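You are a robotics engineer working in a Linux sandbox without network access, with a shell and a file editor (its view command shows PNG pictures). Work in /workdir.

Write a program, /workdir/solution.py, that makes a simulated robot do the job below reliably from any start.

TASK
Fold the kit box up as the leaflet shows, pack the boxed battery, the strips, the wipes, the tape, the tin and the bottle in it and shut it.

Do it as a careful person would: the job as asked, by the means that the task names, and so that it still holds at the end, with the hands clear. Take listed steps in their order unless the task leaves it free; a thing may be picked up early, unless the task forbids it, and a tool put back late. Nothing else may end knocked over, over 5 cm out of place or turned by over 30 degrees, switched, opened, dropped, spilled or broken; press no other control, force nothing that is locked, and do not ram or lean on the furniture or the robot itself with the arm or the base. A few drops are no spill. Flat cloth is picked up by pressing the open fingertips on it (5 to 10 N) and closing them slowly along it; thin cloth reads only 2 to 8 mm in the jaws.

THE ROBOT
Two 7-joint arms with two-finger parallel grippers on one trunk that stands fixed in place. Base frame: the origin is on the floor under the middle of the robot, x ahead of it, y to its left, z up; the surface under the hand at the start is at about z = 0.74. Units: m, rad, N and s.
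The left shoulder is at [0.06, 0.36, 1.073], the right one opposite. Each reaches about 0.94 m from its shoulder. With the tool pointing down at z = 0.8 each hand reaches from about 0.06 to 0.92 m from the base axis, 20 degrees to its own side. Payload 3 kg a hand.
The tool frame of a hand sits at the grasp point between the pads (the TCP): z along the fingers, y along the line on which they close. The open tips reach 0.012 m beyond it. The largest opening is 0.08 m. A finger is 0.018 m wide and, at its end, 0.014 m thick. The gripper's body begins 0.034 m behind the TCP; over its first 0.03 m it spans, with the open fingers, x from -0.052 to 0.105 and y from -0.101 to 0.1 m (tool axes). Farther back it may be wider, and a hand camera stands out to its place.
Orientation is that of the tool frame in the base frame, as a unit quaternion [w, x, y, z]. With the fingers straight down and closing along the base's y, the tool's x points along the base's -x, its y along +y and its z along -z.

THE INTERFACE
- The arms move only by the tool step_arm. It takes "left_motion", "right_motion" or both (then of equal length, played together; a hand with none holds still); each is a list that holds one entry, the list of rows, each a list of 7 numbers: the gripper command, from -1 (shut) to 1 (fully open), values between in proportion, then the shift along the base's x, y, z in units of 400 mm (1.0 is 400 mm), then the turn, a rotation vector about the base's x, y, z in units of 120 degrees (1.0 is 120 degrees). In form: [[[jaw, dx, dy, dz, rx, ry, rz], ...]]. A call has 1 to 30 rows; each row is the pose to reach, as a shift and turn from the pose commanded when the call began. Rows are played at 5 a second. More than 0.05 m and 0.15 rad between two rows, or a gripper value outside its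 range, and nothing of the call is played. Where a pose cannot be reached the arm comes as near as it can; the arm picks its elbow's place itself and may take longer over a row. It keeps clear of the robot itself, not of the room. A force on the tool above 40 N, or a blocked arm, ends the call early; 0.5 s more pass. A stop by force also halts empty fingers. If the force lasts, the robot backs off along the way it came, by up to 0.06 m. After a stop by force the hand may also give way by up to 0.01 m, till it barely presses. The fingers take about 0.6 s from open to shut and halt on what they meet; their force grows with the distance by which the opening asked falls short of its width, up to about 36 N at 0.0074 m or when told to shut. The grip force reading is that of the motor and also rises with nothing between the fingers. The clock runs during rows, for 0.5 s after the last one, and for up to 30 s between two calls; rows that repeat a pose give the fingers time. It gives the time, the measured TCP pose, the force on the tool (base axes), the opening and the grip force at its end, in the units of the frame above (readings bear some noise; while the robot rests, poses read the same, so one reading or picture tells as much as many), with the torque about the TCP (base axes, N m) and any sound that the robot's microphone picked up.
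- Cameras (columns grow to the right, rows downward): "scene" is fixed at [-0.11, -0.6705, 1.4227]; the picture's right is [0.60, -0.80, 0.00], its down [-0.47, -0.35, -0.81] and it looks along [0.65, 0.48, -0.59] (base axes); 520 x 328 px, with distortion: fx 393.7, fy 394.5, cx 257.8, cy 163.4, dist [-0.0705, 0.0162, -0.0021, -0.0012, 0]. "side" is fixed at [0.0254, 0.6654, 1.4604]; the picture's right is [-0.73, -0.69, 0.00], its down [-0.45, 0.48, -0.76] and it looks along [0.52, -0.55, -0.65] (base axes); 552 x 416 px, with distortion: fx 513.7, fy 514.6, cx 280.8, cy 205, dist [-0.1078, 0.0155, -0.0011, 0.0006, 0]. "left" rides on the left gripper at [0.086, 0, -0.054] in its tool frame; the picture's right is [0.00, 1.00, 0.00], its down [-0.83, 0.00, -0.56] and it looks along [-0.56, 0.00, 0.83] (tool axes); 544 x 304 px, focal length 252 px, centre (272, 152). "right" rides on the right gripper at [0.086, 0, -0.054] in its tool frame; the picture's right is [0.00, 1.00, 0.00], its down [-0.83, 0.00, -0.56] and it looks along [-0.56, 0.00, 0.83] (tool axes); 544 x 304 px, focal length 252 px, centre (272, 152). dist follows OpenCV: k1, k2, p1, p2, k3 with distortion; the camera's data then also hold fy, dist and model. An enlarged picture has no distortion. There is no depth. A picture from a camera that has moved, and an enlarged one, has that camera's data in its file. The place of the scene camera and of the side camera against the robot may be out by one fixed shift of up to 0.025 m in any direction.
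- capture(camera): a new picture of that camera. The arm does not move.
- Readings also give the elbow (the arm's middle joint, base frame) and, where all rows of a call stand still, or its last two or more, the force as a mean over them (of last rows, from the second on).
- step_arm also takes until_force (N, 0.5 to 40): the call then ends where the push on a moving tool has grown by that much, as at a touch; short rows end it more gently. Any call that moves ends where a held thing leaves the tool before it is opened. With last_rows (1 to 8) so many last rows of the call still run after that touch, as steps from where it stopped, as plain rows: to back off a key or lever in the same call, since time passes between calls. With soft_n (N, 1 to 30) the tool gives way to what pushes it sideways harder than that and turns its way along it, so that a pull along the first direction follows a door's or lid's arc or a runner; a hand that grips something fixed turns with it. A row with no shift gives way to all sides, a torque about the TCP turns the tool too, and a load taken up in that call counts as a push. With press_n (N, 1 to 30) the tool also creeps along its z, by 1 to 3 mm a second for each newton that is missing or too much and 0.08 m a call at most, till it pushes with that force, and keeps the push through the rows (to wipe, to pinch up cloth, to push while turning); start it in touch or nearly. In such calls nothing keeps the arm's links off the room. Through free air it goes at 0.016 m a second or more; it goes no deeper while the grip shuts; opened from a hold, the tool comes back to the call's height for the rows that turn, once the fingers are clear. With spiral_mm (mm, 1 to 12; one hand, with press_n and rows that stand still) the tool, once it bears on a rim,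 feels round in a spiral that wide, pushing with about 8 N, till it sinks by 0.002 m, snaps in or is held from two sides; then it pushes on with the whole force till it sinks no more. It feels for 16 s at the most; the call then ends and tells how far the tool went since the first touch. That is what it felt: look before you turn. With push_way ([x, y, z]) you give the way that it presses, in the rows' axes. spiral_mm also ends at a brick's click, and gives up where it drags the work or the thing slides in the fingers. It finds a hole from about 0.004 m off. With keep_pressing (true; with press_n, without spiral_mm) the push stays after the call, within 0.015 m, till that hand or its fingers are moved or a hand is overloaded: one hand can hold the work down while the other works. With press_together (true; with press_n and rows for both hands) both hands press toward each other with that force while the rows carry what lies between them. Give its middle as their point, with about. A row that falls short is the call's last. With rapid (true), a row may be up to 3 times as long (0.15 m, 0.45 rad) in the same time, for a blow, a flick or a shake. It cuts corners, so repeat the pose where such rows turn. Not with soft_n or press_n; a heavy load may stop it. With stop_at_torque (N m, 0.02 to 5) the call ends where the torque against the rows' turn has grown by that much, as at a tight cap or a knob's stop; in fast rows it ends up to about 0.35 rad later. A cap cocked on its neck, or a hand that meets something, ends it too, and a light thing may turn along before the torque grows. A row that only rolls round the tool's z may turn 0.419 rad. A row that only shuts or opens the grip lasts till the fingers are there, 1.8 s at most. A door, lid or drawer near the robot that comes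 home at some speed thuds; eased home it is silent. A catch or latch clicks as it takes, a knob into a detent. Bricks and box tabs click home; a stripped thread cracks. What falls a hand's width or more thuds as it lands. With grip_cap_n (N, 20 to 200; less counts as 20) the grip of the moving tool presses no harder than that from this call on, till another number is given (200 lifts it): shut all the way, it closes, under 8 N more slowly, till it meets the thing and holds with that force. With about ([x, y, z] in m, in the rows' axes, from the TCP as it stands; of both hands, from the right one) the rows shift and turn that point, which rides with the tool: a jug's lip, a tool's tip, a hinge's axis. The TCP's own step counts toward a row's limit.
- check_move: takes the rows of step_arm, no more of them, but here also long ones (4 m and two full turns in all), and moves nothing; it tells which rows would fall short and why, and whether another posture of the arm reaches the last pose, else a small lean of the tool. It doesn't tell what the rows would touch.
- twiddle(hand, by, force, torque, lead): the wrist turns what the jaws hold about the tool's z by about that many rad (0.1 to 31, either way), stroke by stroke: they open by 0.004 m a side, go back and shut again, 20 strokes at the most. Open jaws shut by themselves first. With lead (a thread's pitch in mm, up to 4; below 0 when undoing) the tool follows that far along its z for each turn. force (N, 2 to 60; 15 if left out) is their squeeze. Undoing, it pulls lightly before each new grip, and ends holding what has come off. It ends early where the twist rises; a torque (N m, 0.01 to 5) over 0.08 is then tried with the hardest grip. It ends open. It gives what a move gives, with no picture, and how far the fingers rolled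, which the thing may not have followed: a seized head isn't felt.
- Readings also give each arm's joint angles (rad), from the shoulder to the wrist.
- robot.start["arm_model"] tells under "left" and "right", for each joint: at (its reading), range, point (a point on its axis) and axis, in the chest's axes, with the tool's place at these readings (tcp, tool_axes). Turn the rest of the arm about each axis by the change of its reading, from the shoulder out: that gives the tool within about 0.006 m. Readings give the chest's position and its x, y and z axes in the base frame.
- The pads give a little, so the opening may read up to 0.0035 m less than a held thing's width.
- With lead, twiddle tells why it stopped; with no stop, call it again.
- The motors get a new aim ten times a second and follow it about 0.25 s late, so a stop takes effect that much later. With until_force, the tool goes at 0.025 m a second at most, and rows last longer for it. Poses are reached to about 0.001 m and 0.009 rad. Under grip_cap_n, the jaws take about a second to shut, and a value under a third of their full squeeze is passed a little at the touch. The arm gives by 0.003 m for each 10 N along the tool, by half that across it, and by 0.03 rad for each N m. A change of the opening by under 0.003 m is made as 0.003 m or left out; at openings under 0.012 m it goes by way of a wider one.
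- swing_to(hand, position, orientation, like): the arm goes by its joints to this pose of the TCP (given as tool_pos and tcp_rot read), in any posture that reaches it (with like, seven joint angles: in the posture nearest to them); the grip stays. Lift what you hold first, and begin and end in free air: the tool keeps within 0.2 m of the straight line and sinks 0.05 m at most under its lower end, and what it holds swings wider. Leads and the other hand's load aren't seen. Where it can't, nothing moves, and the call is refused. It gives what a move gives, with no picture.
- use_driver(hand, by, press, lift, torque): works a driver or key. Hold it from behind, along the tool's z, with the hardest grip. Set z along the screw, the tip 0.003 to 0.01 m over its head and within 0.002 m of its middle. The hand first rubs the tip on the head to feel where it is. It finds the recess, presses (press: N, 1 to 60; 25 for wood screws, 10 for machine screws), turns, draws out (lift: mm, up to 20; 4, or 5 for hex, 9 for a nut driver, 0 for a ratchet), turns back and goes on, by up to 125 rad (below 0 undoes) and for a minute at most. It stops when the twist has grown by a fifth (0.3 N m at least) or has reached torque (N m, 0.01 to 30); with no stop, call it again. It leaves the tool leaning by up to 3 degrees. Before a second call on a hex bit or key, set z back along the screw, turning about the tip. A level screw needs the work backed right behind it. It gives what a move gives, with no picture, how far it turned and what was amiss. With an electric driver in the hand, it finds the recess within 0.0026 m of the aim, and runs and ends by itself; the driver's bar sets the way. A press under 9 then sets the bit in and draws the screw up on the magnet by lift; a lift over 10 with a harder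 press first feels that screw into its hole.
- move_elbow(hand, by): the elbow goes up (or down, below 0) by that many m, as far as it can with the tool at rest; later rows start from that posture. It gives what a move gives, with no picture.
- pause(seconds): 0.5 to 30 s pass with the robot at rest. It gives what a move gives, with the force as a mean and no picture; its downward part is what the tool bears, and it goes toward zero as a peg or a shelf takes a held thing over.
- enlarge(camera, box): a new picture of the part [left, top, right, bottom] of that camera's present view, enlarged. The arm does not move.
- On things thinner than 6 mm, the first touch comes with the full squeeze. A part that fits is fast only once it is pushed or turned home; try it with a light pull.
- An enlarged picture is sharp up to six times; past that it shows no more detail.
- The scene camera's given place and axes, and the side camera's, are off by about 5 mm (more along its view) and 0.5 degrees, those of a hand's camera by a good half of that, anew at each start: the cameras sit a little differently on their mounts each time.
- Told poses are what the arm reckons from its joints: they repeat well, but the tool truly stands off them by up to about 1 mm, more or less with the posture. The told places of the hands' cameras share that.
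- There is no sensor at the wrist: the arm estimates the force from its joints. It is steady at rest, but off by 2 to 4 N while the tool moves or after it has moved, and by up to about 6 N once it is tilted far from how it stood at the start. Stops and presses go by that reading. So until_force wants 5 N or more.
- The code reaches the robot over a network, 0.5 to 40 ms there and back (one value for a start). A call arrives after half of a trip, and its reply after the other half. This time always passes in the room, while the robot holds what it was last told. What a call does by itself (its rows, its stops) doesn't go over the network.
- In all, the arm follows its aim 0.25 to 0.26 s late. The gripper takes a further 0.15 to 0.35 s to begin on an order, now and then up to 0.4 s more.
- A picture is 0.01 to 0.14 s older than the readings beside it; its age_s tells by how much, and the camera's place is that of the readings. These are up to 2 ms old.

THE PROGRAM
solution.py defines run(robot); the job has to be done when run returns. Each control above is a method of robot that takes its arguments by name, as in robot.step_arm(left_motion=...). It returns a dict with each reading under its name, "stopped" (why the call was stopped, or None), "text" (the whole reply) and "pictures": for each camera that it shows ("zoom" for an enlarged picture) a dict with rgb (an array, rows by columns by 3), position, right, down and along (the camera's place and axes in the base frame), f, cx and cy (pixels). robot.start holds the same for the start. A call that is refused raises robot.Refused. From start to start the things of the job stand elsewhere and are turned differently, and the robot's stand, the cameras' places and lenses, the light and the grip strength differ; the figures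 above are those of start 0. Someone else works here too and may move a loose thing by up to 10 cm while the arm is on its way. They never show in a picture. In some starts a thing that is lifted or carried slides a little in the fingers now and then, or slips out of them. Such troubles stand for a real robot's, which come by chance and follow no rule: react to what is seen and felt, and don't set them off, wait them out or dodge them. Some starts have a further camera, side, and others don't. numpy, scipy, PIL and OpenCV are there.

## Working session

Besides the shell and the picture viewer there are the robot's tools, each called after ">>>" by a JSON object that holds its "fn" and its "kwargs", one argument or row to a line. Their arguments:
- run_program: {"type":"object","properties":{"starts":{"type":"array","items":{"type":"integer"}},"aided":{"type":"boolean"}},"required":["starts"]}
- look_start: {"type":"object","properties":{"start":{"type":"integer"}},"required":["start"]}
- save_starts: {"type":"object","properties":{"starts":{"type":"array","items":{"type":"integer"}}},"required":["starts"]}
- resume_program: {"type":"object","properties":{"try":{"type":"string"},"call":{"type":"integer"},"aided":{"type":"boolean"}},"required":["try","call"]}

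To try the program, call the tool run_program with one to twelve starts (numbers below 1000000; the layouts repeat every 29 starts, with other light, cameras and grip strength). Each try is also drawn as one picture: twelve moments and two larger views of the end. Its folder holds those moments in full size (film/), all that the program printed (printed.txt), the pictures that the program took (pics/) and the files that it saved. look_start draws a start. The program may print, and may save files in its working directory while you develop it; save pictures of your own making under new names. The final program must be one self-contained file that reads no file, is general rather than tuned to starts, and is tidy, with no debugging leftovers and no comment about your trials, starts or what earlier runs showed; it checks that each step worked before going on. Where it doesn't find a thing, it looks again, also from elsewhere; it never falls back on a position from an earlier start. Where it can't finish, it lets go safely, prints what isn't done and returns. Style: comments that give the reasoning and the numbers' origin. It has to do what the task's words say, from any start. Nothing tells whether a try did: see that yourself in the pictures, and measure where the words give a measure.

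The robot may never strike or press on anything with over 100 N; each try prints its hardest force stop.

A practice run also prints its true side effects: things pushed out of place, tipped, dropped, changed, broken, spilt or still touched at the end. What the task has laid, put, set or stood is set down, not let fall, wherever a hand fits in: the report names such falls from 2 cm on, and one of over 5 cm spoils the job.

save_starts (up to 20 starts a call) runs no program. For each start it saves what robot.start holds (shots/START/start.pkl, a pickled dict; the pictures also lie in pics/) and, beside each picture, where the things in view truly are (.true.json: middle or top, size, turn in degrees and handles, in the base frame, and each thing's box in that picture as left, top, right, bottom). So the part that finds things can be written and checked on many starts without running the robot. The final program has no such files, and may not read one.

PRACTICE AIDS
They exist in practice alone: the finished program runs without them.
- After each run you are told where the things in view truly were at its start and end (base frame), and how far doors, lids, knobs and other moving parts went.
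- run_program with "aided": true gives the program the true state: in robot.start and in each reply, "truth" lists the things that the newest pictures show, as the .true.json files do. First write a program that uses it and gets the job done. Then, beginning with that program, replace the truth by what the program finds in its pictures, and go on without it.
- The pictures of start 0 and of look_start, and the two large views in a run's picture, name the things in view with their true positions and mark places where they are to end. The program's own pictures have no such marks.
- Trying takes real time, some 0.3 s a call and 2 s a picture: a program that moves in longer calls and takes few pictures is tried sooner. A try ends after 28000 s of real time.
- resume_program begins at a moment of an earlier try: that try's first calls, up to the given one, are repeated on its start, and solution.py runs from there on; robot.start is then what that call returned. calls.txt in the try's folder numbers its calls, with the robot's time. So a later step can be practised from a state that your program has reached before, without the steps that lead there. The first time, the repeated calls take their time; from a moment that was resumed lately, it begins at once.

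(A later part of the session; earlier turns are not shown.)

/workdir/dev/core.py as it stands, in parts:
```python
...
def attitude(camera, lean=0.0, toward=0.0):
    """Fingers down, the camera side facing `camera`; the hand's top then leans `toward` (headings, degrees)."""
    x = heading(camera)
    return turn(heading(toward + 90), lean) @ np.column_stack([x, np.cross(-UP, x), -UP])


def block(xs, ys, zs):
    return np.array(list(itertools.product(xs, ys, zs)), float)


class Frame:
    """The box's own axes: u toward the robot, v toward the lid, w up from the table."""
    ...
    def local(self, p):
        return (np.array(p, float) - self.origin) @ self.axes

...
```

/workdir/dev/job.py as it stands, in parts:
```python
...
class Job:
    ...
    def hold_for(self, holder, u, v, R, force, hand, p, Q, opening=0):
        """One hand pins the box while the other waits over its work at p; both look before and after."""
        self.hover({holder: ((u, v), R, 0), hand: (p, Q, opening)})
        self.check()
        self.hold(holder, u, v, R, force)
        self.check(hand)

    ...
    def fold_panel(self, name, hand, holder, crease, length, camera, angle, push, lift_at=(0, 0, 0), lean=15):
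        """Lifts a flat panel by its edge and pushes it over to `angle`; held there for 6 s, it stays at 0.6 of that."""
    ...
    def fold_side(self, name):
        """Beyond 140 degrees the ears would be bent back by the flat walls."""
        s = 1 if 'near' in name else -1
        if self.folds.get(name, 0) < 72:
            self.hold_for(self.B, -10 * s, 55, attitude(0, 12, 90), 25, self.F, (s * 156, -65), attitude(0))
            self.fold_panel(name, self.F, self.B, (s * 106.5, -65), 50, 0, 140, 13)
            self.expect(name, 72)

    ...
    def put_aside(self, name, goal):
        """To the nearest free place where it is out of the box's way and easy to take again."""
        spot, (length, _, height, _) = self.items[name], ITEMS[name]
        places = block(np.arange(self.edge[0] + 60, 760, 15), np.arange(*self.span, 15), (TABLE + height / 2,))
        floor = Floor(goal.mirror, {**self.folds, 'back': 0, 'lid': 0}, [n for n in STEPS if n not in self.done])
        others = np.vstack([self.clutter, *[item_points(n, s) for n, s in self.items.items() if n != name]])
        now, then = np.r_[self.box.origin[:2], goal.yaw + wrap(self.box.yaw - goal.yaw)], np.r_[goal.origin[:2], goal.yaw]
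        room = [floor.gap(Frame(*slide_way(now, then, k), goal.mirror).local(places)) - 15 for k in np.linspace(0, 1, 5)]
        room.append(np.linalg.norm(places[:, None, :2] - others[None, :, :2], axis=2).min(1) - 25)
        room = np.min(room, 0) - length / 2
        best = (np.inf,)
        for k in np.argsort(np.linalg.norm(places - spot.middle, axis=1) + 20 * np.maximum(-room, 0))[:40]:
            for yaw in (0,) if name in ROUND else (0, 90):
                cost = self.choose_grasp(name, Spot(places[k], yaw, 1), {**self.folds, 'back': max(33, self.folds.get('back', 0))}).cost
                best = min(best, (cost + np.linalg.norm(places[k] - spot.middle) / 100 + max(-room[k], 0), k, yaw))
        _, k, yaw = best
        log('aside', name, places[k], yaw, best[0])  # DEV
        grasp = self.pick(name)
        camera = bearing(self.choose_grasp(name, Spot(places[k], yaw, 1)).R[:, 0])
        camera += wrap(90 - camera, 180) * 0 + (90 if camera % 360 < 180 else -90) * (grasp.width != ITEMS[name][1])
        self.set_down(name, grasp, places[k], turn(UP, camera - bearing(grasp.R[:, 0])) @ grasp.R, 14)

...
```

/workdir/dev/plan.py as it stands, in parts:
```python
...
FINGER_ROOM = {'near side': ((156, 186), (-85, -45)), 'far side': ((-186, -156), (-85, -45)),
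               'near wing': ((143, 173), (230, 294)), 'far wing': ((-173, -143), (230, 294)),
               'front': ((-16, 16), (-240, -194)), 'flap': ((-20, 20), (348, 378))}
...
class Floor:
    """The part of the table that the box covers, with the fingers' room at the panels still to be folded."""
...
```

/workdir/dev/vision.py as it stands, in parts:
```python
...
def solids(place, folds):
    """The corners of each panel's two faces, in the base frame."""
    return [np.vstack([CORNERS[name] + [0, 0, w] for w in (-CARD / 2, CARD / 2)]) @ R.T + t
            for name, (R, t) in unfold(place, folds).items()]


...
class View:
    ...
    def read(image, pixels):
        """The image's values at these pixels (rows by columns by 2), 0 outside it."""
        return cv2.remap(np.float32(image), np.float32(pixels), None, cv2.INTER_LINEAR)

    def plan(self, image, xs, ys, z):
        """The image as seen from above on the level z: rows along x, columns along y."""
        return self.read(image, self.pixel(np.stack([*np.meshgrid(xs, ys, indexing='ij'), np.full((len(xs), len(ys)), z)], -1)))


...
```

```bash
cd /workdir && cat dev/plan.py dev/dbg.py dev/x.py dev/mk.sh
```

```text
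def find_clutter(views, box, leaflet, edge, items):
    """Whatever else stands on the table, as columns of points: places where no picture shows the plain top."""
    xs, ys = np.arange(edge[0] + 30, 1000, 12.0), np.arange(-850, 750, 12.0)
    odd = seen = 0
    for view in views:
        free = view.plan(view.free, xs, ys, TABLE) > 0.99
        other = (np.ptp(view.rgb, axis=2) > 0.25 * view.light) | (abs(view.light - 1) > 0.35)
        odd, seen = odd + free * (view.plan(filled(other), xs, ys, TABLE) > 0.5), seen + free
    cells = block(xs, ys, (TABLE,))[((odd == seen) & (seen > 1)).ravel()]
    cells = cells[(leaflet.gap(cells) > 40) & (Floor(box.mirror, {}).gap(box.local(cells)) > 25)]
    for name, spot in items.items():
        cells = cells[np.linalg.norm(cells - spot.middle, axis=1) > ITEMS[name][0] * 0.6 + 25]
    return np.vstack([cells + UP * w for w in (20, 70, 130)])


# ---------------------------------------------------------------- making room

# Where the finger comes down beside each panel's free edge (u range, v range).
FINGER_ROOM = {'near side': ((156, 186), (-85, -45)), 'far side': ((-186, -156), (-85, -45)),
               'near wing': ((143, 173), (230, 294)), 'far wing': ((-173, -143), (230, 294)),
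               'front': ((-16, 16), (-240, -194)), 'flap': ((-20, 20), (348, 378))}
# The fingertips' places and the camera's heading where the hands come nearest to the leaflet.
FAR_WORK = {'far side': ((-173, -65, 0), 0), 'far front ear': ((-108, -124, 20), -90),
            'far back ear': ((-108, 124, 20), 90), 'far wing': ((-160, 262, 0), 0), 'lid': ((-60, 40, 10), -90)}
# With the fingers straight down at the table, the wrist gets about 805 mm from the shoulder's axis.
REACH = 785


class Floor:
    """The part of the table that the box covers, with the fingers' room at the panels still to be folded."""

    def __init__(self, mirror, folds, to_fold=()):
        free, origin = np.ones((400, 500), np.uint8), Frame(0, 0, 0, mirror)
        for corners in [origin.local(s) for s in solids(origin, folds)] + [block(*FINGER_ROOM[n], (0,)) for n in to_fold if n in FINGER_ROOM]:
            cv2.fillConvexPoly(free, cv2.convexHull(np.int32(np.round(corners[:, 1::-1] / 2 + 200))), 0)
        self.map = cv2.distanceTransform(free, cv2.DIST_L2, 5) * 2

    def gap(self, local):
        cell = np.clip(np.int32(np.round(local[..., :2] / 2 + 200)), 0, (399, 499))
        return self.map[cell[..., 0], cell[..., 1]]


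def item_points(name, spot):
    """Points round the item's top."""
    points = np.vstack(footprints(name, spot.yaw))
    if name not in ROUND:
        points = np.vstack([points * (1 - k) + np.roll(points, shift, 0) * k for k in (0, 0.25, 0.5, 0.75) for shift in (1, 2)])
    return points + spot.middle + UP * ITEMS[name][2] / 2


def box_points(place, folds):
    frames = unfold(place, folds)
    points = [RIMS[name][0] @ R.T + t for name, (R, t) in frames.items()]
    return np.vstack(points + [block(range(-90, 91, 20), range(150, 300, 20), (0,)) @ frames['lid'][0].T + frames['lid'][1]])


def slide_way(start, goal, share):
    """Places (x, y, yaw) on the way from one to the other."""
    return start + (goal - start) * share


def plan_place(box, folds, to_fold, leaflet, edge, items, may_move):
    """The best place to work on the box, and the items that lie in its way or in the fingers' there."""
    square = 0 if box.mirror else 180
    now = np.r_[box.origin[:2], square + wrap(box.yaw - square)]
    places = np.vstack([now, block(np.arange(380, 650, 8), np.arange(-120, 150, 12), square + np.arange(-15, 16, 3)) if may_move else now])
    side = np.array([-1.0 if box.mirror else 1.0, 1])

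    def spin(points, yaws):
        c, s = cos(yaws)[:, None], sin(yaws)[:, None]
        return np.stack([c * points[..., 0] - s * points[..., 1], s * points[..., 0] + c * points[..., 1]], -1)

    def placed(local, where=places):
        local = np.array(local, float)
        flat = spin(local[:, :2] * side, where[:, 2]) + where[:, None, :2]
        return np.concatenate([flat, np.broadcast_to(TABLE + local[:, 2:], flat.shape[:2] + (1,))], -1)

    def on_table(local):
        points = placed(local)
        return (points[..., 0] - edge[0] - edge[1] * points[..., 1]).min(1)

    def short(value, needed, wanted):
        return 100 * (value < needed) + np.maximum(wanted - value, 0) / 12

    far = [hand_corners(p, attitude(camera)) for name, (p, camera) in FAR_WORK.items() if name in to_fold]
    cost = short(leaflet.gap(placed(np.vstack(far))).min(1), 6, 25)
    cost += short(on_table([(106, -89, 0), (106, 89, 0), (70, 300, 0)]), 8, 55)
    for hand, wrists in zip(HANDS[::-1] if box.mirror else HANDS, ([(-173, -65, 0), (-50, 140, 0)], [(-160, 274, 0), (-60, 40, 0), (53, -47, 0)])):
        cost += short(REACH - np.linalg.norm(placed(wrists)[..., :2] - SHOULDERS[hand], axis=2).max(1), 0, 40)
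    cost += 100 * (abs(places[:, 2] - square) > 18) + ((places[:, 2] - square) / 10) ** 2 + ((places[:, 1] * side[0] - 30) / 70) ** 2
    cost[0] -= 4
    best = np.argsort(cost)[:1500]
    places, cost = places[best], cost[best]

    # Card that starts nearer than 8 mm to something must only not come any nearer.
    body, room, shares = Floor(box.mirror, folds), Floor(box.mirror, folds, to_fold), np.linspace(0, 1, 9)
    outline = box.local(box_points(box, folds))[::6]
    gaps = np.array([leaflet.gap(placed(outline, slide_way(now, places, k))).min(1) for k in shares])
    cost += 20 * np.maximum(np.minimum(gaps[0] - 1, 8) - gaps, 0).max(0)
    blocked = {}
    for name, spot in items.items():
        def gap(floor, where):
            return floor.gap(spin(item_points(name, spot)[:, :2] - where[:, None, :2], -where[:, 2]) * side).min(1)
        gaps = np.array([gap(body, slide_way(now, places, k)) for k in shares])
        blocked[name] = (gaps.min(0) < np.clip(gaps[0] - 1, 1, 8)) & (best != 0) | (gap(room, places) < 4)
        cost += 5 * blocked[name]
    k = cost.argmin()
    return Frame(*places[k], box.mirror) if best[k] else box, [name for name in items if blocked[name][k]], cost[k]
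import pickle, copy, time, traceback
from PIL import Image
def log(*a):
    with open('log.txt','a') as f: print(*a,file=f)
SH={'lid flap':'flap','right lid wing':'Rwing','left lid wing':'Lwing','lid':'lid','left front ear':'LFe','right front ear':'RFe','left back ear':'LBe','right back ear':'RBe','back wall':'back','left side':'Ls','right side':'Rs','front wall':'front','wall top':'top','inner wall':'inner'}
def things(r):
    t=r.get('truth') or []
    return t['things'] if isinstance(t,dict) else t
def tr(r):
    o={}
    for x in things(r):
        n=x['name']
        if n=='kit box': o['box']=(x['centre'],x['yaw'],x['tilt'])
        elif 'now' in x and n.startswith('kit box'): o[SH[n[8:]]]=x['now']
    return o
def freeze(v):
    if isinstance(v,(Frame,Leaflet)): return ('@obj',type(v).__name__,copy.deepcopy(v.__dict__))
    if isinstance(v,Spot): return ('@spot',tuple(v))
    if isinstance(v,dict): return {k:freeze(x) for k,x in v.items()}
    return v if isinstance(v,np.ndarray) and v.size>100 else copy.deepcopy(v)
def thaw(v):
    if isinstance(v,tuple) and v and isinstance(v[0],str) and v[0]=='@obj':
        o=object.__new__(globals()[v[1]]); o.__dict__.update(v[2]); return o
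    if isinstance(v,tuple) and v and isinstance(v[0],str) and v[0]=='@spot': return Spot(*v[1])
    if isinstance(v,dict): return {k:thaw(x) for k,x in v.items()}
    return copy.deepcopy(v)
class Spy:
    """counts calls, keeps the newest reply and the program state before each call"""
    def __init__(s,robot,n0=0,states=None):
        s._r=robot; s.n=n0; s.start=robot.start; s.Refused=robot.Refused; s.reply=robot.start; s.states=states or {}; s.job=None; s.known={}; s.pics=[]
    def mark(s):
        if s.job is not None:
            a=s.job.arms
            s.states[s.n]=dict(arms=copy.deepcopy(dict(aim=a.aim,jaw=a.jaw,unsure=a.unsure,last={k:v for k,v in a.last.items() if k not in('pictures','arm_model','truth')})),job=freeze({k:v for k,v in s.job.__dict__.items() if k not in('arms','robot')}))
    def __getattr__(s,name):
        f=getattr(s._r,name)
        def call(**kw):
            s.mark(); r=f(**kw); s.n+=1; s.reply=r
            s.known.update({x['name']:dict(x,n=s.n) for x in things(r)})
            if r.get('stopped') and 'as much as was asked' not in r['stopped']: log(f'   #{s.n} STOP',r['stopped'][:160])
            for l in r.get('text','').split('\n'):
                if any(w in l.lower() for w in('sound','heard','short','click','thud','out of reach')): log(f'   #{s.n} {l[:220]}')
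            return r
        return call
    def dump(s):
        s.mark(); pickle.dump(s.states,open('states.pkl','wb')); pickle.dump(s.pics,open('views.pkl','wb'))
def keep(job,picture,hand):
    spy=job.robot
    spy.pics.append(dict(n=spy.n,picture=dict(picture,rgb=np.array(picture['rgb'],np.uint8)),hand=hand,reading={k:v for k,v in job.arms.last.items() if k not in('pictures','arm_model','truth')},truth=things(spy.reply),mount=job.mounts[hand].copy(),folds=dict(job.folds),box=freeze(getattr(job,'box',None))))
LAST={}
def show(job,tag,*hands):
    a=job.arms; spy=a.robot; t=tr(spy.reply); s=f"#{spy.n} {tag}: t={a.last['clock']:.0f} "
    for h in hands:
        p,R=job.box.unpose(a.pose(h)); F=job.box.axes.T@a.force(h)
        s+=f"{h[0]}({p[0]:.1f},{p[1]:.1f},{p[2]:.1f}) F({F[0]:.0f},{F[1]:.0f},{F[2]:.0f}) op{a.opening(h):.1f} "
    bx=t.pop('box',None)
    if bx:
        d=job.box.local(np.array(bx[0])*1000); e=wrap(bx[1]-job.box.yaw)
        if np.hypot(*d[:2])>1.5 or abs(e)>1 or bx[2]: s+=f"off({d[0]:.0f},{d[1]:.0f},{e:.0f}d,tilt{bx[2]}) "
    s+=' '.join(f'{k}={v:.0f}' for k,v in t.items() if abs(v-LAST.get(k,0))>1.5); LAST.update({k:v for k,v in t.items() if abs(v-LAST.get(k,0))>1.5})
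    log(s)
def true_frame(r):
    """box pose from the truth, yaw refined with the pivots of parts hinged on the floor"""
    T={x['name']:x for x in things(r)}; b=T['kit box']; c=np.array(b['centre'][:2])*1000; yaw=b['yaw']
    P={'left side':(-106.5,0),'right side':(106.5,0),'front wall':(0,-89),'back wall':(0,89)}
    num=0; den=1/0.29**2
    for n,q in P.items():
        x=T.get('kit box '+n)
        if x:
            d=np.array(x['pivot'][:2])*1000-c; e=(np.degrees(np.arctan2(d[1],d[0])-np.arctan2(q[1],q[0]))-yaw+180)%360-180
            w=(np.hypot(*q)*np.pi/180/0.41)**2; num+=w*e; den+=w
    yaw+=num/den
    return Frame(c[0],c[1],yaw,mirror=abs((yaw+180)%360-180)<90)
def true_folds(ts,mirror):
    o={}
    for x in ts:
        if 'now' in x and x['name'].startswith('kit box'):
            n=x['name'][8:].replace('lid ','').replace('wall top','top').replace(' wall','')
            o[n.replace('right','far' if mirror else 'near').replace('left','near' if mirror else 'far')]=x['now']
    return o
def seen(job,tag,fit,views):
    spy=job.robot; s=f"#{spy.n} {tag} share {fit.share:.2f} +-{fit.unsure:.1f} moved {np.round(job.box.local(fit.place.origin)[:2],1).tolist()},{wrap(fit.place.yaw-job.box.yaw):.1f}"
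    ts=[x for x in spy.known.values() if x['n']>spy.n-len(views)]; tf=true_folds(ts,job.box.mirror)
    if any(x['name']=='kit box' for x in ts):
        T=true_frame({'truth':ts}); s+=f" err {np.round(T.local(fit.place.origin)[:2],1).tolist()},{wrap(fit.place.yaw-T.yaw):.1f}"
    if tag=='inspect': s+=' '+' '.join(f"{k}={v:.0f}"+(f"/{tf[k]:.0f}" if k in tf else '') for k,v in fit.folds.items() if abs(v-job.folds.get(k,0))>1.5 or abs(v-tf.get(k,v))>3)
    log(s)
def item_seen(job,name,spots,view):
    x=job.robot.known.get('boxed battery' if name=='battery' else name)
    log('  seen',name,[(round(s.score,2),np.round(s.middle-np.array(x['centre'])*1000,1).tolist() if x else s.middle.round().tolist(),round(wrap(s.yaw-x['yaw'],180)) if x and name not in ROUND else 0) for s in spots],(job.box.local(np.array(x['centre'])*1000).round().tolist(),x['tilt']) if x else '')
def sheet(ims,name,cols=3):
    ims=list(ims)
    if not ims: return
    while len(ims)%cols and len(ims)>cols: ims.append(ims[0]*0)
    Image.fromarray(np.vstack([np.hstack(ims[i:i+cols]) for i in range(0,len(ims),cols)])).save(name)
def harness(robot,body,resume=None):
    n0,states=0,None
    if resume:
        states={k:v for k,v in pickle.load(open(f'/workdir/runs/{resume[0]}/states.pkl','rb')).items() if k<=resume[1]}; n0=resume[1]
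    spy=Spy(robot,n0,states)
    if resume: spy.start={**states[n0]['arms']['last'],**robot.start}
    job=Job(spy)
    if resume:
        st=copy.deepcopy(states[n0]); a=job.arms; a.aim,a.jaw,a.unsure=[st['arms'][k] for k in('aim','jaw','unsure')]; job.__dict__.update(thaw(st['job']))
    spy.job=job
    try: body(job)
    except Exception: log(traceback.format_exc())
    finally: spy.dump()
def body(j):
    j.survey()
    fresh=False
    for name in STEPS[:6]:
        log(f'==== {name} #{j.robot.n} t={j.arms.last["clock"]:.0f}')
        j.step(name,fresh); j.done.append(name); fresh=True
    j.inspect()
def run(robot): harness(robot,body)
#!/bin/bash
cd /workdir; cat dev/core.py dev/dbg.py dev/vision.py dev/things.py dev/plan.py dev/job.py dev/x.py > solution.py; python3 -c "exec(open('solution.py').read())"; python3 -m pyflakes solution.py 2>/dev/null | grep -i undefined; date +%T
```

```bash
cd /workdir && grep -n "def fold_flat" -A62 dev/job_v1.py | head -150; grep -n "def grab_edge" -A30 dev/job_v1.py
```

```text
60:    def fold_flat(self, hand, holder, hinge, out, length, R, angle, hold=6, push=13, aside=(0, 0, 0)):
61-        """hinge: point on the crease; out: heading from the crease to the free edge."""
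62-        arms, at, o, up = self.arms, self.box.pose, heading(out), np.array([0, 0, 1.0])
63-        hinge = np.array([hinge[0], hinge[1], 0.0])
64-        way = self.box.way(-o)
65-        part = self.grab_edge(hand, holder, hinge + aside + o * length, out, R, push)
66-        p = self.tip(hand, part)[0]
67-        arc = [at(p + up * length * sin(a) - o * length * (1 - cos(a)), R, part) for a in list(np.arange(1, 10, 1.25)) + list(np.arange(10, 33, 2)) + [32] * 4]
68-        arms.play({hand: arms.route(hand, arc)}, press_n=push, push_way=way)
69-        show(self, 'lifted', hand)
70-        q = self.box.unpose(arms.pose(hand), part)[0]
71-        shift = (q - hinge) @ o - length * cos(32)
72-        assert abs(shift) < 8
73-        hinge += o * shift
74-        show(self, f'shift {hinge}')
75-        arms.move(hand, at(q + o * 3 + up * 8, R, part), at(hinge + aside + o * (length + 6) + up * (q[2] + 8), R, part),
76-                  at(hinge + o * (length + 6) + up * (q[2] + 8), R, part), step=15, free=True)
77-        arms.move(hand, at(hinge + o * (length + 2) + up * 2.2, R, part), step=15)
78-        show(self, 'again', hand)
79-        p = self.tip(hand, part)[0]
80-        arc = [at(p + up * length * (sin(a) - sin(14)) - o * length * (cos(14) - cos(a)), R, part) for a in [14] * 5 + list(range(16, 61, 4))]
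81-        arms.play({hand: arms.route(hand, arc)}, press_n=8, push_way=way)
82-        show(self, '60', hand)
83-        r = length - 12
84-        arc = [at(hinge + o * (length * cos(a) + 1.5) + up * (length * sin(a) - 11.5), R, part) for a in (68, 76, 84)]
85-        arc += [at(hinge + o * (r * cos(a) + 1.5 * sin(a)) + up * (1.5 + r * sin(a) - 1.5 * cos(a)), R, part) for a in np.linspace(92, angle, int((angle - 92) / 8) + 1)]
86-        assert arms.move(hand, *arc)
87-        show(self, 'folded', hand)
88-        arms.pause(hold)
89-        arms.move(hand, *arc[-2:2:-2], at(hinge + o * 20 + up * r, R, part), free=True)
90-        show(self, 'released', hand)
91-
92-
93-    def drag(self, hand, goal):
94-        arms, R, spot = self.arms, attitude(0), [0, 45, 3]
95-        self.hold(hand, 0, 45, R, opening=80, push=9)
96-        z = self.tip(hand)[0][2]
97-        arms.play({hand: arms.route(hand, [goal.pose([0, 45, z], R)] * 2, step=10, twist=3)}, press_n=9, push_way=[0, 0, -1])
98-        show(self, 'dragged', hand)
99-        self.box = goal
100-        self.lift(hand, 30)
101-
102-    def fold_ear(self, hand, su, sv, angle=150, hold=6):
103-        arms, at = self.arms, self.box.pose
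104-        tilt = turn([0, 1, 0], su * 4)
105-        foot = np.array([su * 106.5, sv * 85.7, 1.5])
106-
107-        def grip(a, h=31):
108-            spin = turn([0, 0, 1], su * sv * a)
109-            return at(foot + tilt @ (spin @ [0, sv * 38, 0] + [0, 0, h]), tilt @ spin @ attitude(-90 * su * sv))
110-        p, R = self.box.unpose(grip(0))
111-        self.over(hand, p, R, 40, height=75)
112-        arms.move(hand, opening=0, grip_cap_n=20)
113-        show(self, 'pinched', hand)
114-        arms.move(hand, *[grip(a) for a in np.linspace(0, angle, 20)[1:]])
115-        show(self, 'ear', hand)
116-        arms.pause(hold)
117-        arms.move(hand, *[grip(a) for a in np.linspace(angle, 90, 9)[1:]])
118-        arms.move(hand, opening=30)
119-        arms.move(hand, grip(90, 80), free=True)
120-        show(self, 'ear released', hand)
121-
122-
34:    def grab_edge(self, hand, holder, edge, out, R, push=13):
35-        """Sets the side of the shut fingers against the card's edge."""
36-        arms, at, o = self.arms, self.box.pose, heading(out)
37-        part = TIP + np.array([9, 13, 0]) * np.round(R.T @ -o)
38-        edge, up = np.array([edge[0], edge[1], 0.0]), np.array([0, 0, 1.0])
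39-        self.over(hand, edge - o * 9 + up * 7, R, 0, part=part)
40-        top = self.touch(hand, edge - o * 9 + up * 3, R, part)
41-        log('top', top)
42-        arms.move(hand, at(edge - o * 9 + up * (top + 3), R, part), at(edge + o * 5 + up * (top + 3), R, part), step=8)
43-        arms.move(hand, *[at(edge + o * 5 + up * (top - d), R, part) for d in (0, 1, 1.6, 2.2)])
44-        show(self, 'down', hand)
45-        if arms.force(holder)[2] < 12:
46-            self.bear(holder)
47-        arms.move(hand, at(edge - o * 0.5 + up * (top - 2.2), R, part), step=2)
48-        show(self, 'met', hand)
49-        ok = arms.play({hand: arms.route(hand, [arms.aim[hand]] * 7)}, press_n=push, push_way=self.box.way(-o))
50-        show(self, 'preload', hand, holder)
51-        assert ok
52-        return part
53-
54-    def hold(self, hand, u, v, R, opening=0, push=25, top=3):
55-        low = max((R @ [a, b, 0])[2] for a in (-9, 9) for b in (-opening / 2 - 13, opening / 2 + 13))
56-        self.over(hand, [u, v, top + low + 5], R, opening)
57-        self.touch(hand, [u, v, top + low], R)
58-        self.bear(hand, push)
59-
60-    def fold_flat(self, hand, holder, hinge, out, length, R, angle, hold=6, push=13, aside=(0, 0, 0)):
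61-        """hinge: point on the crease; out: heading from the crease to the free edge."""
62-        arms, at, o, up = self.arms, self.box.pose, heading(out), np.array([0, 0, 1.0])
63-        hinge = np.array([hinge[0], hinge[1], 0.0])
64-        way = self.box.way(-o)
```

```bash
cd /workdir && grep -h "would meet" runs/*/log.txt | sed 's/.*(row [0-9]*: //' | cut -c1-80 | sort | uniq -c; python3 - <<'E'
import re
p='dev/job.py'; s=open(p).read()
s=s.replace("""            self.hold_for(self.B, -10 * s, 55, attitude(0, 12, 90), 25, self.F, (s * 156, -65), attitude(0))
            self.fold_panel(name, self.F, self.B, (s * 106.5, -65), 50, 0, 140, 13)""","""            self.hold_for(self.B, -40 * s, 50, attitude(0, 12, 90), 30, self.F, (s * 166, -70), attitude(0))
            self.fold_panel(name, self.F, self.B, (s * 106.5, -70), 50, 0, 140, 20, (0, 110, 0))""")
open(p,'w').write(s)
p='dev/plan.py'; s=open(p).read()
s=s.replace('''class Floor:
    """The part of the table that the box covers, with the fingers' room at the panels still to be folded."""

    def __init__(self, mirror, folds, to_fold=()):
        free, origin = np.ones((400, 500), np.uint8), Frame(0, 0, 0, mirror)
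        for corners in [origin.local(s) for s in solids(origin, folds)] + [block(*FINGER_ROOM[n], (0,)) for n in to_fold if n in FINGER_ROOM]:
''','''class Floor:
    """The part of the table that the box covers with these folds, and that the fingers need at the panels to be folded."""

    def __init__(self, folds=None, to_fold=()):
        free, origin = np.ones((400, 500), np.uint8), Frame(0, 0, 0)
        card = [] if folds is None else [origin.local(s) for s in solids(origin, folds)]
        for corners in card + [block(*FINGER_ROOM[n], (0,)) for n in to_fold if n in FINGER_ROOM]:
''')
s=s.replace("Floor(box.mirror, {})","Floor({})")
s=s.replace("body, room, shares = Floor(box.mirror, folds), Floor(box.mirror, folds, to_fold), np.linspace(0, 1, 9)","body, room, shares = Floor(folds), Floor(None, to_fold if may_move else to_fold[:1]), np.linspace(0, 1, 9)")
s=s.replace("'near side': ((156, 186), (-85, -45)), 'far side': ((-186, -156), (-85, -45))","'near side': ((156, 186), (-85, 55)), 'far side': ((-186, -156), (-85, 55))")
s=s.replace("FAR_WORK = {'far side': ((-173, -65, 0), 0),","FAR_WORK = {'far side': ((-173, -15, 0), 0),")
s=s.replace("([(-173, -65, 0), (-50, 140, 0)]","([(-173, 40, 0), (-50, 140, 0)]")
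open(p,'w').write(s)
p='dev/job.py'; s=open(p).read()
s=s.replace("Floor(goal.mirror, {**self.folds","Floor({**self.folds")
open(p,'w').write(s)
E
cat dev/vision.py; dev/mk.sh
```

```text
      5 the arm would meet the other arm; short by 0.003 m and 0.0 rad)
      2 the arm would meet the other arm; short by 0.004 m and 0.0 rad)
      1 the arm would meet the other arm; short by 0.008 m and 0.0 rad)
      1 the arm would meet the other arm; short by 0.009 m and 0.0 rad)
      1 the arm would meet the other arm; short by 0.011 m and 0.0 rad)
      1 the arm would meet the other arm; short by 0.014 m and 0.0 rad)
      1 the arm would meet the other arm; short by 0.017 m and 0.0 rad)
      1 the arm would meet the other arm; short by 0.018 m and 0.0 rad)
      1 the arm would meet the other arm; short by 0.023 m and 0.0 rad)
      3 the arm would meet the other arm; short by 0.027 m and 0.0 rad)
      3 the arm would meet the robot's body; short by 0.0 m and 0.0 rad)
      1 the arm would meet the robot's body; short by 0.001 m and 0.0 rad)
      1 the arm would meet the robot's body; short by 0.002 m and 0.0 rad)
      1 the arm would meet the robot's body; short by 0.016 m and 0.0 rad)


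# ---------------------------------------------------------------- the blank

def both_ways(half):
    """A panel that is symmetric about the v axis, from the corners on its +u side."""
    return half + [(-u, v) for u, v in half[::-1]]


def make_panels():
    """name: (parent, point on the crease, heading from the crease to the free edge, flat outline)."""
    panels = {
        'floor': (None, None, None, both_ways([(106.5, -89), (106.5, 89)])),
        'front': ('floor', (0, -89), -90, both_ways([(107, -139), (107, -89)])),
        'top': ('front', (0, -139), -90, both_ways([(103.3, -146), (103.3, -139)])),
        'inner': ('top', (0, -146), -90, both_ways([(41, -194.3), (43, -197.3), (73, -197.3), (75, -194.3), (101.3, -194.3), (103.3, -146)])),
        'back': ('floor', (0, 89), 90, both_ways([(106, 89), (106, 139)])),
        'lid': ('back', (0, 139), 90, both_ways([(102.7, 139), (102.7, 307)])),
        'flap': ('lid', (0, 307), 90, both_ways([(97.5, 307), (85.5, 348.2)]))}
    for s, end in ((1, 'near'), (-1, 'far')):
        def side(*corners):
            return [(s * u, v) for u, v in corners[::s]]
        panels[end + ' side'] = ('floor', (s * 106.5, 0), 90 - s * 90,
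                                 side((106.5, -85.7), (156.5, -85.7), (156.5, 85.7), (106.5, 85.7)))
        panels[end + ' front ear'] = (end + ' side', (0, -85.7), -90,
                                      side((109.5, -145.7), (144.5, -145.7), (154.5, -125.5), (154.5, -85.7), (109.5, -85.7)))
        panels[end + ' back ear'] = (end + ' side', (0, 85.7), 90,
                                     side((109.5, 85.7), (154.5, 85.7), (154.5, 123), (144.5, 143), (109.5, 143)))
        panels[end + ' wing'] = ('lid', (s * 102, 0), 90 - s * 90,
                                 side((102, 146), (111, 147), (121, 154), (136, 175.5), (143.8, 191.5), (143.8, 284.5), (102, 300)))
    return panels


PANELS = make_panels()


def rim_samples(outline, spacing=7.0):
    """Points along an anticlockwise outline (corners left out) and the outline's direction there."""
    points, ways = [], []
    for a, b in zip(np.array(outline, float), np.roll(outline, -1, 0)):
        length = np.linalg.norm(b - a)
        n = max(1, int(length / spacing))
        points += [np.r_[a + (b - a) * (k + 0.5) / n, 0] for k in range(n)]
        ways += [np.r_[(b - a) / length, 0]] * n
    return np.array(points), np.array(ways)


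RIMS = {name: rim_samples(panel[3]) for name, panel in PANELS.items()}
CORNERS = {name: np.array([(u, v, 0.0) for u, v in panel[3]]) for name, panel in PANELS.items()}


def unfold(place, folds):
    """Rotation and offset that take each flat panel's middle plane to the base frame."""
    frames = {}
    for name, (parent, crease, out, _) in PANELS.items():
        if parent is None:
            frames[name] = place.axes, place.point([0, 0, CARD / 2])
            continue
        R, t = frames[parent]
        fold, crease = turn(heading(out - 90), folds.get(name, 0)), np.r_[crease, 0.0]
        frames[name] = R @ fold, t + R @ (crease - fold @ crease)
    return frames


def solids(place, folds):
    """The corners of each panel's two faces, in the base frame."""
    return [np.vstack([CORNERS[name] + [0, 0, w] for w in (-CARD / 2, CARD / 2)]) @ R.T + t
            for name, (R, t) in unfold(place, folds).items()]


# ---------------------------------------------------------------- pictures

class View:
    """One picture of a hand's camera, balanced so that the grey table reads 1 in each colour."""

    def __init__(self, picture, hand, mount, robot_parts):
        self.hand, self.f = hand, picture['f']
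        self.middle = np.array([picture['cx'], picture['cy']]) - 0.5
        self.told = np.array(picture['position']) * 1000, np.column_stack([picture[k] for k in ('right', 'down', 'along')])
        self.mount(mount)
        self.colours = None
        rgb = cv2.GaussianBlur(np.array(picture['rgb'], np.float32), (0, 0), 0.7)
        self.free = self.cover(robot_parts, grow=4) == 0
        pixels, grey = rgb[::3, ::3][self.free[::3, ::3]], np.ones(3, np.float32)
        pixels = pixels[(pixels.mean(1) > 50) & (pixels.mean(1) < 175)]
        for spread in (0.25, 0.15):
            plain = pixels[np.ptp(pixels / grey, axis=1) < spread * (pixels / grey).mean(1)]
            grey = np.median(plain, 0) if len(plain) > 50 else np.float32([110, 110, 110])
        self.rgb = rgb / grey
        r, g, b = cv2.split(self.rgb)
        self.light = (r + g + b) / 3
        self.warmth = r - b
        self.green = (g - (r + b) / 2) / (self.light + 0.1)
        self.card = (self.warmth > 0.2 * (self.light + 0.1)) & (self.warmth < 0.8 * self.light) & (abs(self.green) < 0.12)

    def mount(self, error):
        """Takes out the camera's error on its mount: a shift (mm) and a turn (degrees) in its own axes."""
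        place, axes = self.told
        self.place, self.axes = place + axes @ error[:3], axes @ turn(error[3:], 1)

    def depth(self, points):
        return (points - self.place) @ self.axes[:, 2]

    def pixel(self, points):
        q = (points - self.place) @ self.axes
        return self.middle + self.f * q[..., :2] / np.maximum(q[..., 2:], 5)

    def ground(self, pixels, z):
        ray = np.concatenate([(pixels - self.middle) / self.f, np.ones(np.shape(pixels)[:-1] + (1,))], -1) @ self.axes.T
        return self.place + ray * (z - self.place[2]) / np.minimum(ray[..., 2:], -0.05)

    def cover(self, bodies, grow=0):
        """Where convex bodies (each given by its corners) lie in the picture."""
        mask = np.zeros((int(self.middle[1] * 2 + 1), int(self.middle[0] * 2 + 1)), np.uint8)
        for corners in bodies:
            d = self.depth(corners) - 15
            ahead, behind = corners[d > 0], corners[d <= 0]
            if len(ahead) and len(behind):
                share = (d[d > 0, None] / (d[d > 0, None] - d[None, d <= 0]))[..., None]
                ahead = np.vstack([ahead, (ahead[:, None] * (1 - share) + behind[None] * share).reshape(-1, 3)])
            if len(ahead):
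                cv2.fillConvexPoly(mask, cv2.convexHull(np.int32(self.pixel(ahead) * 8)), 1, shift=3)
        return cv2.dilate(mask, np.ones((2 * grow + 1,) * 2, np.uint8))

    @staticmethod
    def read(image, pixels):
        """The image's values at these pixels (rows by columns by 2), 0 outside it."""
        return cv2.remap(np.float32(image), np.float32(pixels), None, cv2.INTER_LINEAR)

    def plan(self, image, xs, ys, z):
        """The image as seen from above on the level z: rows along x, columns along y."""
        return self.read(image, self.pixel(np.stack([*np.meshgrid(xs, ys, indexing='ij'), np.full((len(xs), len(ys)), z)], -1)))


def outline_matches(view, place, folds, reach):
    """Pairs points of the box's outline with the card's edge in the picture, up to `reach` pixels off."""
    frames, names, local, points, ways, outward = unfold(place, folds), [], [], [], [], []
    for name, (R, t) in frames.items():
        rim, way = RIMS[name]
        out = np.cross(way, [0, 0, 1]) @ R.T
        sight = view.place - (rim @ R.T + t)
        # The outline is that of the face turned to the camera. Cut edges are dark, unless they face up into the light.
        face = np.sign(sight @ R[:, 2]) * np.where((out[:, 2] > 0.5) & ((sight * out).sum(1) > 0), -1, 1)
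        rim = rim + np.outer(face, [0, 0, CARD / 2])
        names += [name] * len(rim)
        local.append(rim), points.append(rim @ R.T + t), ways.append(way @ R.T), outward.append(out)
    names, local, points, ways, outward = np.array(names), *map(np.vstack, (local, points, ways, outward))
    at = view.pixel(points)
    normal = (view.pixel(points + ways) - at) @ [[0, -1], [1, 0]]
    normal *= np.sign(((view.pixel(points + outward) - at) * normal).sum(1, keepdims=True))
    normal /= np.linalg.norm(normal, axis=1, keepdims=True) + 1e-9
    steps = np.arange(-reach - 3, reach + 3.1, 0.5)
    lines = at[:, None] + steps[:, None] * normal[:, None]
    # Only edges against the table count: 4 to 9 mm farther out, the box must have ended.
    beyond = at[:, None] + (np.array([4.0, 6.5, 9])[:, None] * view.f / np.maximum(view.depth(points), 40)[:, None, None] + 1) * normal[:, None]
    free = view.read(view.free, lines) > 0.99
    seen = (view.read(view.cover(solids(place, folds)), beyond).max(1) == 0) & (view.depth(points) > 40)
    seen &= free[:, abs(steps) <= 3].all(1)
    warmth, card = view.read(view.warmth, lines), view.read(view.card, lines) > 0.5
    drop = (warmth[:, :-4] - warmth[:, 4:])[:, 4:-4]
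    valid = card[:, :-12] & ~card[:, 12:] & free[:, :-12] & free[:, 12:]
    steps = steps[6:-6]
    k = np.argmax(drop * valid * (1 - 0.5 * abs(steps) / reach), 1)
    rows = np.arange(len(k))
    found = seen & valid[rows, k] & (drop[rows, k] > 0.06)
    share = np.maximum(drop - 0.5 * drop[rows, k, None], 0) * (abs(steps - steps[k, None]) <= 2) + 1e-9
    edge = at + normal * ((share * steps).sum(1) / share.sum(1))[:, None]
    return dict(names=names[found], local=local[found], edge=edge[found], normal=normal[found], seen=names[seen])


def misses(view, match, frames):
    """How far, in pixels, each matched point of the outline lies from its edge."""
    points = np.empty_like(match['local'])
    for name, (R, t) in frames.items():
        mine = match['names'] == name
        points[mine] = match['local'][mine] @ R.T + t
    return ((view.pixel(points) - match['edge']) * match['normal']).sum(1)


def fit_box(views, place, folds, slack, mounts=None, reaches=(14, 8, 4, 3), off=40):
    """Fits the box's place, the folds named in `slack` (each with its spread in degrees) and, if given, the mounts."""
    loose, hands = list(slack), list(mounts or ())
    start = np.r_[place.origin[:2], place.yaw, [folds.get(name, 0) for name in loose], np.zeros(6 * len(hands))]
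    spread = np.r_[off, off, off / 3, [slack[name] for name in loose], [2, 2, 3, 0.3, 0.3, 0.3] * len(hands)]

    def model(x):
        for k, hand in enumerate(hands):
            mounts[hand] = x[3 + len(loose) + 6 * k:][:6]
        for view in views if hands else ():
            view.mount(mounts[view.hand])
        return Frame(*x[:3], place.mirror), {**folds, **dict(zip(loose, x[3:]))}

    def residuals(x):
        frames = unfold(*model(x))
        return np.concatenate([misses(view, match, frames) for view, match in zip(views, matches)])

    x = start.copy()
    for reach in reaches:
        matches = [outline_matches(view, *model(x), reach) for view in views]
        r = residuals(x)
        J = np.column_stack([(residuals(x + 0.1 * e) - r) / 0.1 for e in np.eye(len(x))])
        step = np.zeros(len(x))
        for scale in (reach, reach / 2, reach / 4, reach / 4):
            # Neighbouring points share their errors, so each counts as if it were 2 pixels unsure.
            weight = 0.25 / (1 + ((r + J @ step) / scale) ** 2) ** 2
            H = J.T * weight @ J + np.diag(spread ** -2)
            step = np.linalg.solve(H, (start - x) / spread ** 2 - J.T * weight @ r)
        x += step
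    good = np.concatenate([match['names'] for match in matches])[abs(residuals(x)) < 1.5]
    seen, unsure = np.concatenate([match['seen'] for match in matches]), np.sqrt(np.diag(np.linalg.inv(H)))
    return Fit(*model(x), len(good) / max(len(seen), 30), max(*unsure[:2], 2 * unsure[2]), dict(zip(loose, unsure[3:])))


Fit = collections.namedtuple('Fit', 'place folds share unsure unsure_folds')


def search_box(views, place, folds, yaws):
    """The place, anywhere on the table, where the box's shape covers the most card and the least else."""
    cell, z = 8.0, place.origin[2]
    xs, ys, n = np.arange(-300, 1500, cell), np.arange(-1000, 1000, cell), 60
    plans = [view.plan(np.where(view.card, 1, -1) * view.free, xs, ys, z) for view in views]
    best = (-np.inf, place)
    for yaw in yaws:
        bodies, score = solids(Frame(*place.origin[:2], yaw, place.mirror), folds), 0
        for view, plan in zip(views, plans):
            shape = np.zeros((2 * n + 1,) * 2, np.float32)
            for corners in bodies:
                shadow = view.place + (corners - view.place) * (view.place[2] - z) / np.maximum(view.place[2] - corners[:, 2:], 20)
                cv2.fillConvexPoly(shape, cv2.convexHull(np.int32(((shadow - place.origin)[:, 1::-1] / cell + n) * 8)), 1, shift=3)
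            score = score + cv2.matchTemplate(plan, shape, cv2.TM_CCORR)
        i, j = np.unravel_index(score.argmax(), score.shape)
        best = max(best, (score[i, j], Frame(xs[i + n], ys[j + n], yaw, place.mirror)), key=lambda b: b[0])
    return best[1]
22:54:55
```

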